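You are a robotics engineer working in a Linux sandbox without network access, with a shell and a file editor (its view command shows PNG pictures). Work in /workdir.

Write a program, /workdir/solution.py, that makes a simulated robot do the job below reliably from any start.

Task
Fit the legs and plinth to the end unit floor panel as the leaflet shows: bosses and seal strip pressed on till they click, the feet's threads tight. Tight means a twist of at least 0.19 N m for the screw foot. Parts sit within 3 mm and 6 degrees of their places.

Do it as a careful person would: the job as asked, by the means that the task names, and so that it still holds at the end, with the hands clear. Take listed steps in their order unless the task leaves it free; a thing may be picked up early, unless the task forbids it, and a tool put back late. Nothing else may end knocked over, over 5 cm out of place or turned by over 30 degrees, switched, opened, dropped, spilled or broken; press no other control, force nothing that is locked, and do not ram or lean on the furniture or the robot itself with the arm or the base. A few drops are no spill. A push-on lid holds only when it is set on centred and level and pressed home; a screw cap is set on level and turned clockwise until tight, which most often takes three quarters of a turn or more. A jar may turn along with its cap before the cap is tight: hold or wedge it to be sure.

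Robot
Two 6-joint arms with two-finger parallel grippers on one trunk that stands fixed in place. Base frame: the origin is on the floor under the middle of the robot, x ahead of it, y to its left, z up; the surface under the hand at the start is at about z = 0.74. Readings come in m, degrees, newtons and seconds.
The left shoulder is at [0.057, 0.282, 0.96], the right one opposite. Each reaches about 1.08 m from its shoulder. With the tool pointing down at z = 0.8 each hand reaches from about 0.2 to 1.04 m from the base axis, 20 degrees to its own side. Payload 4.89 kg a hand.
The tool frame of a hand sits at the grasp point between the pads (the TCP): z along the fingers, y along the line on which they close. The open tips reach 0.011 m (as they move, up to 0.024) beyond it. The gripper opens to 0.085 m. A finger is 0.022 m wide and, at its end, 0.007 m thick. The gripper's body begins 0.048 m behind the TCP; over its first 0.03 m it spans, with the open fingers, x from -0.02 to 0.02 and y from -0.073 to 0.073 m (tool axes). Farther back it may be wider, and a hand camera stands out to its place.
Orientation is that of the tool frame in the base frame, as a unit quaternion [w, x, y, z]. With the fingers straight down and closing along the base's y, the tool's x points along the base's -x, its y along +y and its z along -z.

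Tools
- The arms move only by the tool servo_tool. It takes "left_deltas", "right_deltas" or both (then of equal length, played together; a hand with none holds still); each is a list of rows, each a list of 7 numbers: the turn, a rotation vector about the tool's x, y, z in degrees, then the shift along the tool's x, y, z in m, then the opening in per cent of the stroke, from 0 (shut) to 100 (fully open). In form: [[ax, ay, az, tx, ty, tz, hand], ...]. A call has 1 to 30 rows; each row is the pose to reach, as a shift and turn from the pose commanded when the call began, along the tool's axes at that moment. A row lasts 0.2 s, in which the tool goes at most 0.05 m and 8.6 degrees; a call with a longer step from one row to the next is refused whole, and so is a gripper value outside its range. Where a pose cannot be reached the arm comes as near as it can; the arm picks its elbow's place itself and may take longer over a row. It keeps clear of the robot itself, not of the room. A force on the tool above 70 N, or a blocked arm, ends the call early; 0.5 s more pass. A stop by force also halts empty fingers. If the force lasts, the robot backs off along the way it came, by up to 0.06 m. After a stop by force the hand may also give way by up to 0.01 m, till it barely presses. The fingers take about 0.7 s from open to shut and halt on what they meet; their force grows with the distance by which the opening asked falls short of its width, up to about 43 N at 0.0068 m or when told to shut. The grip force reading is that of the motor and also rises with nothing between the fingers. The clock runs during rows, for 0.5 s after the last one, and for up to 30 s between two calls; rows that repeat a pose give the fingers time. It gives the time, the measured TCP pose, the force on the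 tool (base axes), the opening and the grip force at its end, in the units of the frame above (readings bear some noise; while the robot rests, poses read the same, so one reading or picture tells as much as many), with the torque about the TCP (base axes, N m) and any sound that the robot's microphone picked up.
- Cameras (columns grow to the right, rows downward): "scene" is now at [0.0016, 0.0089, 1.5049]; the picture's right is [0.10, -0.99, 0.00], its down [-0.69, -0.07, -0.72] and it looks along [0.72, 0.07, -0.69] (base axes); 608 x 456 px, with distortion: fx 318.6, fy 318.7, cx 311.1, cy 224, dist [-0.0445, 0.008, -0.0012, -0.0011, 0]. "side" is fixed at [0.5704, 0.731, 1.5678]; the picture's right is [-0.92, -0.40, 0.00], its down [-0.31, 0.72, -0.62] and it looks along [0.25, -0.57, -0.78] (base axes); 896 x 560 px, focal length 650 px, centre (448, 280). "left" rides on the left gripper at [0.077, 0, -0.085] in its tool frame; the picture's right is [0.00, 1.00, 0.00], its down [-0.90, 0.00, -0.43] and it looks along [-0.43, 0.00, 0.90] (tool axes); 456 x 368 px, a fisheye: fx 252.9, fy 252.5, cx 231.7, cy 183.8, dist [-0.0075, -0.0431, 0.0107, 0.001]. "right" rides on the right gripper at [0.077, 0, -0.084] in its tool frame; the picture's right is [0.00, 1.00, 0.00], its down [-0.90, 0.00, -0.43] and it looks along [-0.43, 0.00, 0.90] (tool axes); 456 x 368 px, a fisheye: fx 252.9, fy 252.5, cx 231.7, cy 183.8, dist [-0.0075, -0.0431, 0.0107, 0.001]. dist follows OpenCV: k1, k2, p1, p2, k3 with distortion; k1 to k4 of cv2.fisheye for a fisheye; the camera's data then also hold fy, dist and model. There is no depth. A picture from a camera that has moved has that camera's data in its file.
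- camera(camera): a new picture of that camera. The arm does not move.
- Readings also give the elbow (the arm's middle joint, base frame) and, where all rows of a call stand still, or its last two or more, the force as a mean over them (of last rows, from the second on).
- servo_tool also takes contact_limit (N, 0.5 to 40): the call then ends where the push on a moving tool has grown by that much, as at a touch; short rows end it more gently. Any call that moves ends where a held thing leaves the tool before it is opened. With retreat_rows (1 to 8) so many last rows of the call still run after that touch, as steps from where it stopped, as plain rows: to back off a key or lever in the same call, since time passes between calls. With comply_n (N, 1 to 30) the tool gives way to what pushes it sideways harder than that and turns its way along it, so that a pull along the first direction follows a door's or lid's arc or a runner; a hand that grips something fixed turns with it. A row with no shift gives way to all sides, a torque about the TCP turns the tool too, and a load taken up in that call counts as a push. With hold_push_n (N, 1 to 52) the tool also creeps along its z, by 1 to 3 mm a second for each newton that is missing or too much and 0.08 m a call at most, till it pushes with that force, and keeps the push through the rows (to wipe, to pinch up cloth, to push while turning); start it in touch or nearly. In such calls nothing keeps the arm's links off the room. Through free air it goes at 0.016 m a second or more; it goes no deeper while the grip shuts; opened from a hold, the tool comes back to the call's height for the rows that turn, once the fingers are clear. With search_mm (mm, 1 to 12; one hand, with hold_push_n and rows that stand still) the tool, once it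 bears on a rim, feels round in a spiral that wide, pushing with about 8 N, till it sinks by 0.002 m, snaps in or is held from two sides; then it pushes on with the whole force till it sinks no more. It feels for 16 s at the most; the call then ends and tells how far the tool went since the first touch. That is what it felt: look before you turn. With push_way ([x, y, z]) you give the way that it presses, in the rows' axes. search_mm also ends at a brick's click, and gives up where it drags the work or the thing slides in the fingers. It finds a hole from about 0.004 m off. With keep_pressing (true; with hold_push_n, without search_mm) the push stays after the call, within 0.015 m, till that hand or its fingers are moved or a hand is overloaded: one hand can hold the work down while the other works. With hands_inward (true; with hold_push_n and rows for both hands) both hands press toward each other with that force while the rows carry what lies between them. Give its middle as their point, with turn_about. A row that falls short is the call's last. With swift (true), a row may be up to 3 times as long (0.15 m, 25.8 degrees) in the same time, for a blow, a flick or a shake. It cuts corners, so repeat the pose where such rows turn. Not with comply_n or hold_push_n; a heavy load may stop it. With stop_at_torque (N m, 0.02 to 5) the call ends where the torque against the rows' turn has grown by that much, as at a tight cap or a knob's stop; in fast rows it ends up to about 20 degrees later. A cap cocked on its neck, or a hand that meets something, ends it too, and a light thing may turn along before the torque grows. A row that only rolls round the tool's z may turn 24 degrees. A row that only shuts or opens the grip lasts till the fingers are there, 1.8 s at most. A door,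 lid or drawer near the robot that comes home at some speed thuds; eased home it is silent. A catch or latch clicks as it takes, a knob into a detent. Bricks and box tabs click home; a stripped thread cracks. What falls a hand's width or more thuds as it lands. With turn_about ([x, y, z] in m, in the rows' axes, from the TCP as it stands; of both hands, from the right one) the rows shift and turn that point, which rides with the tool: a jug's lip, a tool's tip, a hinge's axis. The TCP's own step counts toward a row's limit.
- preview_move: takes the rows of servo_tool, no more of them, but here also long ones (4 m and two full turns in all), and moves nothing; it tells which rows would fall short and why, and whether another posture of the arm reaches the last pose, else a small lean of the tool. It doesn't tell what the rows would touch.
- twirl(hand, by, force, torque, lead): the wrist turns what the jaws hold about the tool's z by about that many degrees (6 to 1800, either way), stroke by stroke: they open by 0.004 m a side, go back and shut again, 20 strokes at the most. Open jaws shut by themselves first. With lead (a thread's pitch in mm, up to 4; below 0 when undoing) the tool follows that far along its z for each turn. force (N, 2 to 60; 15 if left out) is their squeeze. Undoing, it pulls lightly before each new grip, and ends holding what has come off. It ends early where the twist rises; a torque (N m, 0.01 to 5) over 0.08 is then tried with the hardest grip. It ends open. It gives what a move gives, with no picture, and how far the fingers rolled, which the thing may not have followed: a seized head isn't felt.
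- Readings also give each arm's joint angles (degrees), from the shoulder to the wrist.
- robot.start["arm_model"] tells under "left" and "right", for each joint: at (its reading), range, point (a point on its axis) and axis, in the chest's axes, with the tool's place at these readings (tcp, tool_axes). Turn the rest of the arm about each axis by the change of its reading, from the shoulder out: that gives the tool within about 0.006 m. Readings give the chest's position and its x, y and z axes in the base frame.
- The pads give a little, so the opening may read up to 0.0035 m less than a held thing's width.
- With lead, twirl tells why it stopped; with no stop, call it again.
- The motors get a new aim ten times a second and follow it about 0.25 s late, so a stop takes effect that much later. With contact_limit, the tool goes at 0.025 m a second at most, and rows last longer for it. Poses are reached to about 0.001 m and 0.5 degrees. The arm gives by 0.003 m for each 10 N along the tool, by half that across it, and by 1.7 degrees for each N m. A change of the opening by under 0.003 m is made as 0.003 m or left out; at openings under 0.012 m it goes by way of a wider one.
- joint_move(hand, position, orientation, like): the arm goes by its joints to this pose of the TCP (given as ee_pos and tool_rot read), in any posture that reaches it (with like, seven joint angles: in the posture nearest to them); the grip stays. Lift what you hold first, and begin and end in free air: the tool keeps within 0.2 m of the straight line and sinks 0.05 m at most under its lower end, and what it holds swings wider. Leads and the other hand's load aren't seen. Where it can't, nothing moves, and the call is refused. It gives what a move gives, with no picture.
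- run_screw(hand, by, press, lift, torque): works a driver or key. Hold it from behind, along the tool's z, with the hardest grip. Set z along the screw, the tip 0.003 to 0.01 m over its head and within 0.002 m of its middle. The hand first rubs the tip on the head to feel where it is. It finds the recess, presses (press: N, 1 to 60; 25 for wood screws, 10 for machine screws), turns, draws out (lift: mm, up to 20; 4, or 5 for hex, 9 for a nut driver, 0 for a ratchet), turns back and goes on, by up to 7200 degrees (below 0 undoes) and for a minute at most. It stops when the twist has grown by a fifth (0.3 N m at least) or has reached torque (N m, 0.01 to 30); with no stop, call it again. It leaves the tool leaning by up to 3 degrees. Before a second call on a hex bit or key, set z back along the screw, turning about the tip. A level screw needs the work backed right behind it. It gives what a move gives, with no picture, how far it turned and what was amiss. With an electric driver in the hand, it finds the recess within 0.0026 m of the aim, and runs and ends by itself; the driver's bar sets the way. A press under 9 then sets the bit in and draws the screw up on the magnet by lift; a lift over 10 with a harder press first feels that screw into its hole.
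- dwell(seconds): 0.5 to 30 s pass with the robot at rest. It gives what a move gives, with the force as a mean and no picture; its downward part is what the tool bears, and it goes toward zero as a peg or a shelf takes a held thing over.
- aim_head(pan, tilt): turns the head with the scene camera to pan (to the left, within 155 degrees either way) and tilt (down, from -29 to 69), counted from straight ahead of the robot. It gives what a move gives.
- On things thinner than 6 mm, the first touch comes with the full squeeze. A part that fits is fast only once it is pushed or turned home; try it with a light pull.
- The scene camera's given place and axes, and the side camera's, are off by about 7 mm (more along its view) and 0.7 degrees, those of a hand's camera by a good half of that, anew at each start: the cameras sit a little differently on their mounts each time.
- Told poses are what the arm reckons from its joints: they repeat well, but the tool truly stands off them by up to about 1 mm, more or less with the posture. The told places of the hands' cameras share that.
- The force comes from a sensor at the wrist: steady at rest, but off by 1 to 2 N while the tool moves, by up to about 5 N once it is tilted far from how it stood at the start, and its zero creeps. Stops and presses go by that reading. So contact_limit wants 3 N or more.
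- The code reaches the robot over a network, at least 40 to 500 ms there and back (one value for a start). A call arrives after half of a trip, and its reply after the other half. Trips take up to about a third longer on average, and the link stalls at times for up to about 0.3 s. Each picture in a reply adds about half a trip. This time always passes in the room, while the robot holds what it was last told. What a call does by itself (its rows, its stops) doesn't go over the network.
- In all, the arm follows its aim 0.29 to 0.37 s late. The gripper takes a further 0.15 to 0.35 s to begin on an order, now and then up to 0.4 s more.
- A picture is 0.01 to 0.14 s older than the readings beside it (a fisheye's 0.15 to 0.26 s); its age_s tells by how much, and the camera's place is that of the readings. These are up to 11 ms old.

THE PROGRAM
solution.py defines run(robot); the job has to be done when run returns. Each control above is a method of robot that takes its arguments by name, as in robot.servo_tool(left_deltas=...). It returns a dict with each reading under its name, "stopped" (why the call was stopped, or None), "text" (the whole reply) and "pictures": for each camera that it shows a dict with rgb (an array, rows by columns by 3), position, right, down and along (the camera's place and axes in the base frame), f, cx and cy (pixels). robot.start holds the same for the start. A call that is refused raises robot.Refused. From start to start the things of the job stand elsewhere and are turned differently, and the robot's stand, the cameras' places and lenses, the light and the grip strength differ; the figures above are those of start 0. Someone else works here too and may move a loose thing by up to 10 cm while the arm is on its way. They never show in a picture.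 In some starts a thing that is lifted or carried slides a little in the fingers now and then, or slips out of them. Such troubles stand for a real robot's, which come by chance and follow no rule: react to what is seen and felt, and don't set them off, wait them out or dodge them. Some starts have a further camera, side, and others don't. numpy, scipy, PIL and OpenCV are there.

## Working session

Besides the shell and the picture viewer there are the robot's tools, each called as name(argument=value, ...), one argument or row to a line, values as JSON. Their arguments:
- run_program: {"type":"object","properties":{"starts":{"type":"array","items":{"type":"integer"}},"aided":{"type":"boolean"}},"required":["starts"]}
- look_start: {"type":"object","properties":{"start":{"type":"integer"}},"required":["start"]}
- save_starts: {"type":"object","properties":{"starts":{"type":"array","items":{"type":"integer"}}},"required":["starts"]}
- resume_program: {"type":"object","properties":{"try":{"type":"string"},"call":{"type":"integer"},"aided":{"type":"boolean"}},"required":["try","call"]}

Start 0 reads:
time_s: 0.0
left_ee_pos: [0.5537, 0.2754, 1.0555]
left_tool_rot: [0.0, 0.0, 1.0, 0.0]
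left_contact_force: [0.0, 0.0, 0.0]
left_torque: [0.0, 0.0, 0.0]
left_gripper_width: 0.0853
left_gripper_force: 0.1
left_joint angles: [1.2, 2.0, 0.0, 100.9, 102.8, 90.0, 1.2]
left_elbow: [0.0738, 0.4129, 1.3851]
right_ee_pos: [0.6875, -0.2408, 0.9907]
right_tool_rot: [0.0, 0.0, 1.0, 0.0]
right_contact_force: [0.0, 0.0, 0.0]
right_torque: [0.0, 0.0, 0.0]
right_gripper_width: 0.0853
right_gripper_force: 0.1
right_joint angles: [4.1, 22.9, 0.0, 84.8, 107.7, 90.0, 4.1]
right_elbow: [0.224, -0.4011, 1.3521]
chest position: [0.0, -0.0, 0.96]
chest axes: [[1.0, 0.0, 0.0], [0.0, 1.0, 0.0], [0.0, 0.0, 1.0]]
head pan, tilt: [5.8, 43.9]
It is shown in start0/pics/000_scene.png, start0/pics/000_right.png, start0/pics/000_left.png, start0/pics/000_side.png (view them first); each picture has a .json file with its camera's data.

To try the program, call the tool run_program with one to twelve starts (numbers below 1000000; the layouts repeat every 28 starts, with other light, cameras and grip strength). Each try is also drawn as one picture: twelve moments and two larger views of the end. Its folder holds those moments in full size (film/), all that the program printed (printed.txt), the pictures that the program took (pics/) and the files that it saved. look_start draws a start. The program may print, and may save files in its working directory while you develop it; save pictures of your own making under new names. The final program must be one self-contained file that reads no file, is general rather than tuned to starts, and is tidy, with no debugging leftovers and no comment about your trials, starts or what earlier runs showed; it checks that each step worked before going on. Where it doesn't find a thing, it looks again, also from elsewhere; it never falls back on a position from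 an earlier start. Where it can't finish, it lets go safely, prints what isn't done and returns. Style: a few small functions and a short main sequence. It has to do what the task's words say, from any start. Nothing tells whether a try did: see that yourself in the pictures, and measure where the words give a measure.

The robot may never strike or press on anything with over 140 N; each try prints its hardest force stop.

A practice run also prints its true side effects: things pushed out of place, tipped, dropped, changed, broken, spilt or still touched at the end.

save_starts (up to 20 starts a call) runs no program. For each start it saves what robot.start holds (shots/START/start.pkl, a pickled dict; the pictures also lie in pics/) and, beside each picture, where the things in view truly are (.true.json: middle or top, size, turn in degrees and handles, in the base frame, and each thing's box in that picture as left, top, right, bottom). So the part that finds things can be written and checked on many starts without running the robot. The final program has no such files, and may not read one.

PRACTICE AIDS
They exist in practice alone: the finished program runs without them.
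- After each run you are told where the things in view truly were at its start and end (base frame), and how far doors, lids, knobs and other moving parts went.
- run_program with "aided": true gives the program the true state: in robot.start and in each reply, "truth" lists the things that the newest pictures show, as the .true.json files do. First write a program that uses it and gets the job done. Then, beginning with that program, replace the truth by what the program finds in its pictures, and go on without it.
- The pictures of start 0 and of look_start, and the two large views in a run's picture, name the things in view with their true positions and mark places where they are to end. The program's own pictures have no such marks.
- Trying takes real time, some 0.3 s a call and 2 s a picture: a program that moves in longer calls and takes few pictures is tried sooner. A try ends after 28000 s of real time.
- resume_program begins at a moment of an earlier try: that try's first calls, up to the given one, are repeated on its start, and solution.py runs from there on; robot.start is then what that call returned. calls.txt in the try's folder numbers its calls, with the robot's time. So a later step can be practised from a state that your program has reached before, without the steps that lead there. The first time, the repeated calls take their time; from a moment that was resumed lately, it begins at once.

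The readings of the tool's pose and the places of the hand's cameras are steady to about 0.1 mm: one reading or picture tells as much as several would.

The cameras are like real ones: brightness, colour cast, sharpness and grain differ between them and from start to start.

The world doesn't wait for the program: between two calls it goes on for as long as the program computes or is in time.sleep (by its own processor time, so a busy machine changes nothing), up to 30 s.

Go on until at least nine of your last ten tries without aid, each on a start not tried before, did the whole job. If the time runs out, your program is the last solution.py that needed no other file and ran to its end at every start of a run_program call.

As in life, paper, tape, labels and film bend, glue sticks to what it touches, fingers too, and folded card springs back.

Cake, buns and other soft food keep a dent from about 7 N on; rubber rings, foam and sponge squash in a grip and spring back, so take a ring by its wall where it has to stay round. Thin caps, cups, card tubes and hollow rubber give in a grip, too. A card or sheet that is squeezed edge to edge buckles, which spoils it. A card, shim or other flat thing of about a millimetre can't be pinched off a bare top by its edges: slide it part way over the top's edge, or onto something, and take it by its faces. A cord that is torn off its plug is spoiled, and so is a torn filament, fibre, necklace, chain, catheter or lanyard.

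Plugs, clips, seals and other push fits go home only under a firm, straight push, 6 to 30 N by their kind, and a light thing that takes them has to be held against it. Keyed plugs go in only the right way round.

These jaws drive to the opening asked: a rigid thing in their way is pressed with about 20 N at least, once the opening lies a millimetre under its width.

```bash
cd /workdir; ls -laR . | head -50; for f in start0/pics/*.json; do echo $f; cat $f; echo; done; nproc; free -g; python3 -c "import cv2, scipy, numpy; print(cv2.__version__, scipy.__version__, numpy.__version__)"
```

```text
.:
total 16
drwxr-xr-x  4 agent agent 4096 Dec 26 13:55 .
drwxr-xr-x 22 root  root  4096 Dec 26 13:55 ..
drwxr-xr-x  2 agent agent 4096 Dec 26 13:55 pics
drwxr-xr-x  3 agent agent 4096 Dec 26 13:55 start0

./pics:
total 8
drwxr-xr-x 2 agent agent 4096 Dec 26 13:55 .
drwxr-xr-x 4 agent agent 4096 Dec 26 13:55 ..

./start0:
total 12
drwxr-xr-x 3 agent agent 4096 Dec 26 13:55 .
drwxr-xr-x 4 agent agent 4096 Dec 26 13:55 ..
drwxr-xr-x 2 agent agent 4096 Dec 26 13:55 pics

./start0/pics:
total 1748
drwxr-xr-x 2 agent agent   4096 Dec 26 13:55 .
drwxr-xr-x 3 agent agent   4096 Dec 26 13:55 ..
-rw-r--r-- 1 agent agent    272 Jan  1  1970 000_left.json
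-rw-r--r-- 1 agent agent 240775 Jan  1  1970 000_left.png
-rw-r--r-- 1 agent agent    274 Jan  1  1970 000_right.json
-rw-r--r-- 1 agent agent 238062 Jan  1  1970 000_right.png
-rw-r--r-- 1 agent agent    276 Jan  1  1970 000_scene.json
-rw-r--r-- 1 agent agent 408649 Jan  1  1970 000_scene.png
-rw-r--r-- 1 agent agent    196 Jan  1  1970 000_side.json
-rw-r--r-- 1 agent agent 870097 Jan  1  1970 000_side.png
start0/pics/000_left.json
{"position": [0.4769, 0.2762, 1.1408], "right": [0.0003, 1.0, -0.0005], "down": [0.9027, 0.0001, 0.4302], "along": [0.4302, -0.0006, -0.9027], "f": 252.9, "cx": 231.7, "cy": 183.8, "fy": 252.5, "dist": [-0.0075, -0.0431, 0.0107, 0.001], "model": "fisheye", "age_s": 0.188}
start0/pics/000_right.json
{"position": [0.6106, -0.2408, 1.0747], "right": [-0.0001, 1.0, -0.0005], "down": [0.9025, 0.0002, 0.4306], "along": [0.4306, -0.0005, -0.9025], "f": 252.9, "cx": 231.7, "cy": 183.8, "fy": 252.5, "dist": [-0.0075, -0.0431, 0.0107, 0.001], "model": "fisheye", "age_s": 0.214}
start0/pics/000_scene.json
{"position": [0.0016, 0.0089, 1.5049], "right": [0.101, -0.9949, 0.0], "down": [-0.6902, -0.0701, -0.7202], "along": [0.7165, 0.0728, -0.6938], "f": 318.6, "cx": 311.1, "cy": 224.0, "fy": 318.7, "dist": [-0.0445, 0.008, -0.0012, -0.0011, 0], "model": "radial", "age_s": 0.044}
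start0/pics/000_side.json
{"position": [0.5704, 0.731, 1.5678], "right": [-0.9162, -0.4006, 0.0], "down": [-0.313, 0.7158, -0.6243], "along": [0.2501, -0.572, -0.7812], "f": 649.5, "cx": 448.0, "cy": 280.0, "age_s": 0.083}
2
               total        used        free      shared  buff/cache   available
Mem:               3           0           3           0           0           3
Swap:              0           0           0
4.12.0 1.16.1 2.3.5
```

View /workdir/start0/pics/000_scene.png

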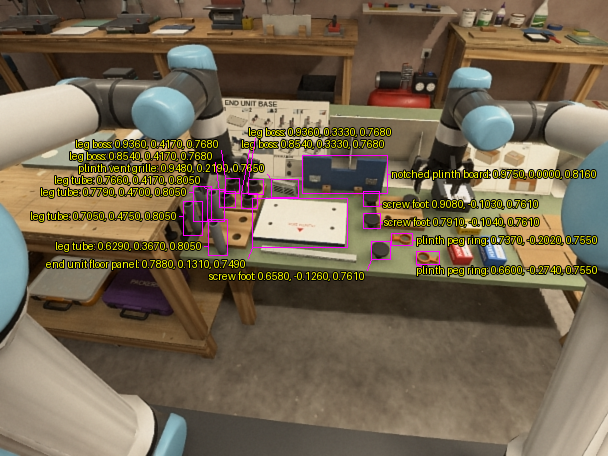

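View /workdir/start0/pics/000_side.png

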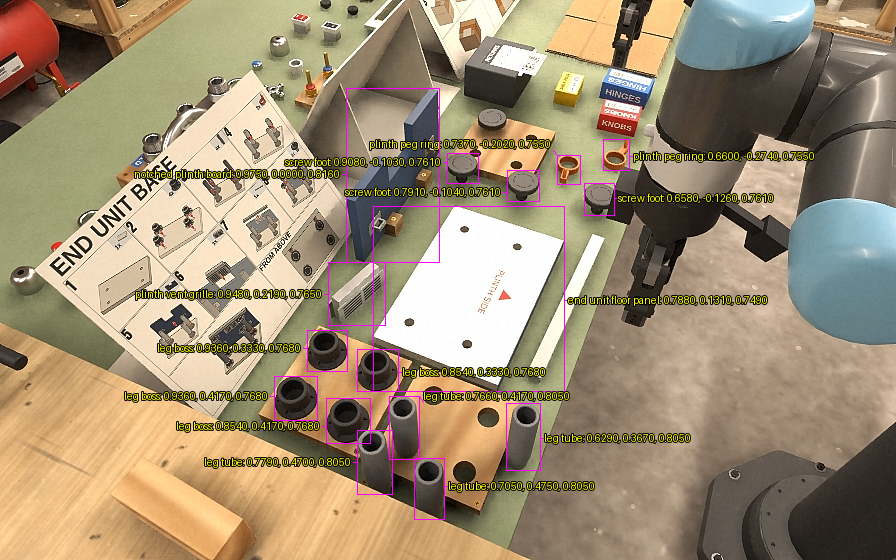

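View /workdir/start0/pics/000_left.png

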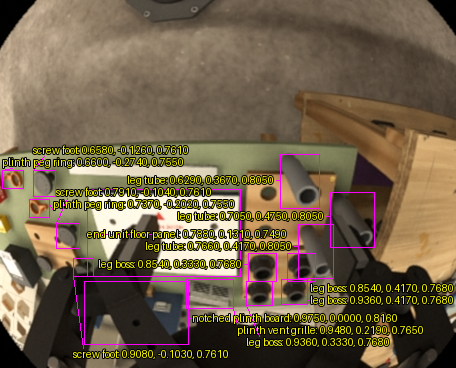

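View /workdir/start0/pics/000_right.png

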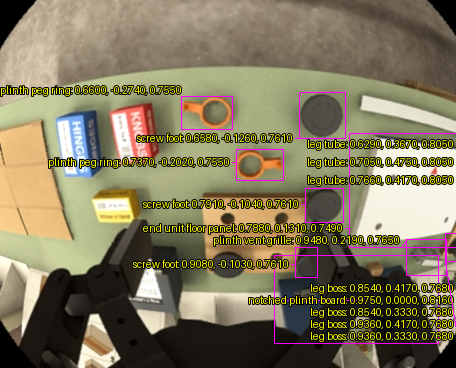

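save_starts(
  starts=[0,1,2,3,4,5,6,7,8,9,10,11,12,13],
)

```text
shots/0: start.pkl, pics/000_scene.true.json, pics/000_right.true.json, pics/000_left.true.json, pics/000_side.true.json
shots/1: start.pkl, pics/000_scene.true.json, pics/000_right.true.json, pics/000_left.true.json, pics/000_side.true.json
shots/2: start.pkl, pics/000_scene.true.json, pics/000_right.true.json, pics/000_left.true.json, pics/000_side.true.json
shots/3: start.pkl, pics/000_scene.true.json, pics/000_right.true.json, pics/000_left.true.json, pics/000_side.true.json
shots/4: start.pkl, pics/000_scene.true.json, pics/000_right.true.json, pics/000_left.true.json, pics/000_side.true.json
shots/5: start.pkl, pics/000_scene.true.json, pics/000_right.true.json, pics/000_left.true.json, pics/000_side.true.json
shots/6: start.pkl, pics/000_scene.true.json, pics/000_right.true.json, pics/000_left.true.json, pics/000_side.true.json
shots/7: start.pkl, pics/000_scene.true.json, pics/000_right.true.json, pics/000_left.true.json, pics/000_side.true.json
shots/8: start.pkl, pics/000_scene.true.json, pics/000_right.true.json, pics/000_left.true.json, pics/000_side.true.json
shots/9: start.pkl, pics/000_scene.true.json, pics/000_right.true.json, pics/000_left.true.json, pics/000_side.true.json
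shots/10: start.pkl, pics/000_scene.true.json, pics/000_right.true.json, pics/000_left.true.json, pics/000_side.true.json
shots/11: start.pkl, pics/000_scene.true.json, pics/000_right.true.json, pics/000_left.true.json, pics/000_side.true.json
shots/12: start.pkl, pics/000_scene.true.json, pics/000_right.true.json, pics/000_left.true.json, pics/000_side.true.json
shots/13: start.pkl, pics/000_scene.true.json, pics/000_right.true.json, pics/000_left.true.json, pics/000_side.true.json
```

```bash
cd /workdir; ls -R shots/0; cat shots/0/pics/000_side.true.json; echo; python3 -c "
import pickle
d=pickle.load(open('shots/0/start.pkl','rb'))
for k,v in d.items():
    if k=='pictures':
        for c,p in v.items(): print(c,{a:(b if a!='rgb' else b.shape) for a,b in p.items()})
    else: print(k,':',v)
"
```

```text
shots/0:
pics
start.pkl

shots/0/pics:
000_left.json
000_left.png
000_left.true.json
000_right.json
000_right.png
000_right.true.json
000_scene.json
000_scene.png
000_scene.true.json
000_side.json
000_side.png
000_side.true.json
{"time_s": 0.0, "things": [{"name": "end unit floor panel", "centre": [0.788, 0.131, 0.749], "size": [0.3, 0.199, 0.018], "yaw": 89.0, "tilt": 0, "foot_top_z": [0.74, 0.758], "box": [373, 206, 564, 391]}, {"name": "leg tube", "centre": [0.779, 0.47, 0.805], "size": [0.033, 0.033, 0.13], "yaw": -12.0, "tilt": 0, "foot_top_z": [0.74, 0.87], "box": [357, 430, 392, 494]}, {"name": "leg tube", "centre": [0.629, 0.367, 0.805], "size": [0.033, 0.033, 0.13], "yaw": -127.0, "tilt": 0, "foot_top_z": [0.74, 0.87], "box": [506, 403, 540, 470]}, {"name": "leg tube", "centre": [0.766, 0.417, 0.805], "size": [0.033, 0.033, 0.13], "yaw": -90.0, "tilt": 0, "foot_top_z": [0.74, 0.87], "box": [389, 396, 419, 459]}, {"name": "leg tube", "centre": [0.705, 0.475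, 0.805], "size": [0.033, 0.033, 0.13], "yaw": -56.0, "tilt": 0, "foot_top_z": [0.74, 0.87], "box": [414, 458, 444, 519]}, {"name": "plinth peg ring", "centre": [0.66, -0.274, 0.755], "size": [0.042, 0.066, 0.031], "yaw": 166.0, "tilt": 0, "foot_top_z": [0.74, 0.771], "box": [603, 139, 629, 170]}, {"name": "plinth peg ring", "centre": [0.737, -0.202, 0.755], "size": [0.042, 0.066, 0.031], "yaw": 5.0, "tilt": 0, "foot_top_z": [0.74, 0.771], "box": [557, 155, 580, 184]}, {"name": "notched plinth board", "centre": [0.975, 0.0, 0.816], "size": [0.3, 0.032, 0.14], "yaw": -90.0, "tilt": 0, "foot_top_z": [0.746, 0.886], "box": [346, 88, 439, 262]}, {"name": "plinth vent grille", "centre": [0.948, 0.219, 0.765], "size": [0.102, 0.022, 0.05], "yaw": -105.0, "tilt": 0, "foot_top_z": [0.74, 0.79], "box": [328, 262, 385, 325]}, {"name": "leg boss", "centre": [0.854, 0.417, 0.768], "size": [0.058, 0.058, 0.043], "yaw": -90.0, "tilt": 0, "foot_top_z": [0.747, 0.79], "box": [326, 398, 370, 443]}, {"name": "screw foot", "centre": [0.791, -0.104, 0.761], "size": [0.056, 0.055, 0.042], "yaw": 90.0, "tilt": 0, "foot_top_z": [0.74, 0.782], "box": [507, 170, 539, 201]}, {"name": "leg boss", "centre": [0.854, 0.333, 0.768], "size": [0.058, 0.058, 0.043], "yaw": -90.0, "tilt": 0, "foot_top_z": [0.747, 0.79], "box": [357, 349, 398, 391]}, {"name": "screw foot", "centre": [0.658, -0.126, 0.761], "size": [0.056, 0.055, 0.042], "yaw": 43.0, "tilt": 0, "foot_top_z": [0.74, 0.782], "box": [584, 183, 614, 215]}, {"name": "leg boss", "centre": [0.936, 0.417, 0.768], "size": [0.058, 0.058, 0.043], "yaw": -90.0, "tilt": 0, "foot_top_z": [0.747, 0.79], "box": [274, 376, 317, 420]}, {"name": "screw foot", "centre": [0.908, -0.103, 0.761], "size": [0.056, 0.055, 0.042], "yaw": -11.0, "tilt": 0, "foot_top_z":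 [0.74, 0.782], "box": [447, 153, 478, 183]}, {"name": "leg boss", "centre": [0.936, 0.333, 0.768], "size": [0.058, 0.058, 0.043], "yaw": -90.0, "tilt": 0, "foot_top_z": [0.747, 0.79], "box": [307, 330, 347, 371]}]}
stopped : None
text : time_s: 0.0
left_ee_pos: [0.5537, 0.2754, 1.0555]
left_tool_rot: [0.0, 0.0, 1.0, 0.0]
left_contact_force: [0.0, 0.0, 0.0]
left_torque: [0.0, 0.0, 0.0]
left_gripper_width: 0.0853
left_gripper_force: 0.1
left_joint angles: [1.2, 2.0, 0.0, 100.9, 102.8, 90.0, 1.2]
left_elbow: [0.0738, 0.4129, 1.3851]
right_ee_pos: [0.6875, -0.2408, 0.9907]
right_tool_rot: [0.0, 0.0, 1.0, 0.0]
right_contact_force: [0.0, 0.0, 0.0]
right_torque: [0.0, 0.0, 0.0]
right_gripper_width: 0.0853
right_gripper_force: 0.1
right_joint angles: [4.1, 22.9, 0.0, 84.8, 107.7, 90.0, 4.1]
right_elbow: [0.224, -0.4011, 1.3521]
chest position: [0.0, -0.0, 0.96]
chest axes: [[1.0, 0.0, 0.0], [0.0, 1.0, 0.0], [0.0, 0.0, 1.0]]
head pan, tilt: [5.8, 43.9]
time_s : 0.0
left_ee_pos : [0.5537, 0.2754, 1.0555]
left_tool_rot : [0.0, 0.0, 1.0, 0.0]
left_contact_force : [0.0, 0.0, 0.0]
left_torque : [0.0, 0.0, 0.0]
left_gripper_width : 0.0853
left_gripper_force : 0.1
left_joint angles : [1.2, 2.0, 0.0, 100.9, 102.8, 90.0, 1.2]
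left_elbow : [0.0738, 0.4129, 1.3851]
right_ee_pos : [0.6875, -0.2408, 0.9907]
right_tool_rot : [0.0, 0.0, 1.0, 0.0]
right_contact_force : [0.0, 0.0, 0.0]
right_torque : [0.0, 0.0, 0.0]
right_gripper_width : 0.0853
right_gripper_force : 0.1
right_joint angles : [4.1, 22.9, 0.0, 84.8, 107.7, 90.0, 4.1]
right_elbow : [0.224, -0.4011, 1.3521]
chest position : [0.0, -0.0, 0.96]
chest axes : [[1.0, 0.0, 0.0], [0.0, 1.0, 0.0], [0.0, 0.0, 1.0]]
head pan, tilt : [5.8, 43.9]
scene {'position': array([0.0016, 0.0089, 1.5049]), 'right': array([ 0.101 , -0.9949,  0.    ]), 'down': array([-0.6902, -0.0701, -0.7202]), 'along': array([ 0.7165,  0.0728, -0.6938]), 'f': 318.6, 'cx': 311.1, 'cy': 224.0, 'fy': 318.7, 'dist': array([-0.0445,  0.008 , -0.0012, -0.0011,  0.    ]), 'model': 'radial', 'age_s': 0.044, 'rgb': (456, 608, 3)}
right {'position': array([ 0.6106, -0.2408,  1.0747]), 'right': array([-1.e-04,  1.e+00, -5.e-04]), 'down': array([9.025e-01, 2.000e-04, 4.306e-01]), 'along': array([ 4.306e-01, -5.000e-04, -9.025e-01]), 'f': 252.9, 'cx': 231.7, 'cy': 183.8, 'fy': 252.5, 'dist': array([-0.0075, -0.0431,  0.0107,  0.001 ]), 'model': 'fisheye', 'age_s': 0.214, 'rgb': (368, 456, 3)}
left {'position': array([0.4769, 0.2762, 1.1408]), 'right': array([ 3.e-04,  1.e+00, -5.e-04]), 'down': array([9.027e-01, 1.000e-04, 4.302e-01]), 'along': array([ 4.302e-01, -6.000e-04, -9.027e-01]), 'f': 252.9, 'cx': 231.7, 'cy': 183.8, 'fy': 252.5, 'dist': array([-0.0075, -0.0431,  0.0107,  0.001 ]), 'model': 'fisheye', 'age_s': 0.188, 'rgb': (368, 456, 3)}
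side {'position': array([0.5704, 0.731 , 1.5678]), 'right': array([-0.9162, -0.4006,  0.    ]), 'down': array([-0.313 ,  0.7158, -0.6243]), 'along': array([ 0.2501, -0.572 , -0.7812]), 'f': 649.5, 'cx': 448.0, 'cy': 280.0, 'age_s': 0.083, 'rgb': (560, 896, 3)}
arm_model : {'left': {'at': [1.2, 1.96, 0.0, 100.88, 102.83, 89.98, 1.2], 'range': [[-170.0, 170.0], [-95.0, 112.0], [0.0, 0.0], [2.0, 164.0], [-66.0, 273.0], [-170.0, 170.0], [-175.0, 175.0]], 'point': [[0.06, 0.42, 0.0], [0.0571, 0.282, 0.0], [0.0571, 0.282, 0.0], [0.0744, 0.4127, 0.4248], [0.4565, 0.4047, 0.3376], [0.4539, 0.2777, 0.3376], [0.5538, 0.2756, 0.2376]], 'axis': [[0.0, 0.0, -1.0], [0.021, 0.9998, 0.0], [0.0, 0.0, 0.0], [0.021, 0.9998, 0.0], [-0.021, -0.9998, 0.0], [0.9998, -0.021, -0.0003], [0.0003, 0.0003, 1.0]], 'slides': [False, False, False, False, False, False, False], 'tcp': [0.5538, 0.2755, 0.0955], 'tool_axes': [[-1.0, 0.0, 0.0003], [0.0, 1.0, -0.0003], [-0.0003, -0.0003, -1.0]]}, 'right': {'at': [4.09, 22.87, 0.0, 84.79, 107.67, 90.01, 4.07], 'range': [[-170.0, 170.0], [-95.0, 112.0], [0.0, 0.0], [2.0, 164.0], [-66.0, 273.0], [-170.0, 170.0], [-175.0, 175.0]], 'point': [[0.06, -0.42, 0.0], [0.0502, -0.2824, 0.0], [0.0502, -0.2824, 0.0], [0.2242, -0.4012, 0.3916], [0.5968, -0.3746, 0.2727], [0.5878, -0.2479, 0.2727], [0.6875, -0.2408, 0.1727]], 'axis': [[0.0, 0.0, 1.0], [-0.0713, 0.9975, 0.0], [0.0, 0.0, 0.0], [-0.0713, 0.9975, 0.0], [0.0713, -0.9975, 0.0], [-0.9975, -0.0713, -0.0001], [0.0001, -0.0002, -1.0]], 'slides': [False, False, False, False, False, False, False], 'tcp': [0.6875, -0.2409, 0.0306], 'tool_axes': [[-1.0, -0.0003, -0.0001], [-0.0003, 1.0, -0.0002], [0.0001, -0.0002, -1.0]]}}
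```

View /workdir/shots/0/pics/000_side.png

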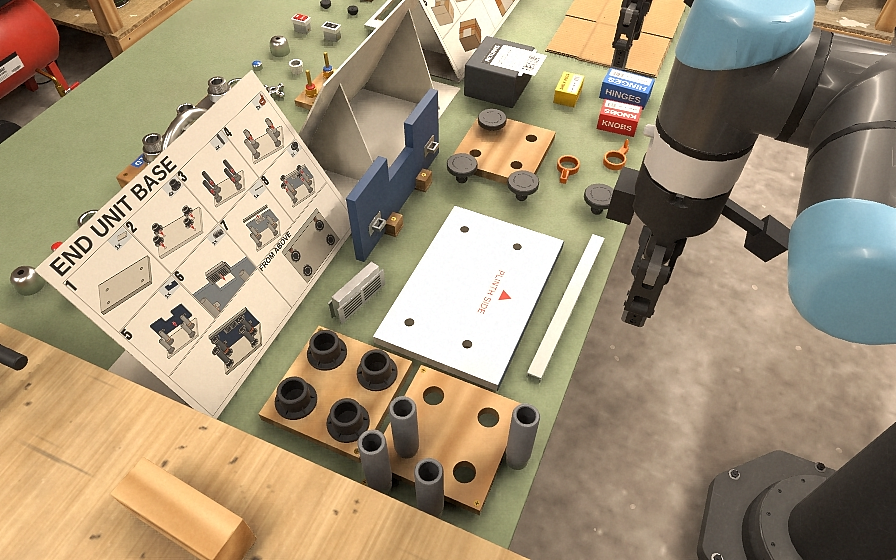

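```bash
cd /workdir; mkdir -p v; python3 -c "
from PIL import Image
import glob
for k,rng in enumerate([range(1,7),range(7,13)]):
    W=Image.new('RGB',(896*2,560*3))
    for i,s in enumerate(rng):
        im=Image.open(f'shots/{s}/pics/000_side.png'); W.paste(im,((i%2)*896,(i//2)*560))
    W.save(f'v/side{k}.png')
im=Image.open('shots/0/pics/000_side.png').crop((30,60,360,420)).resize((1320,1440),Image.LANCZOS); im.save('v/leaf0.png')
"
```

```text
(no output)
```

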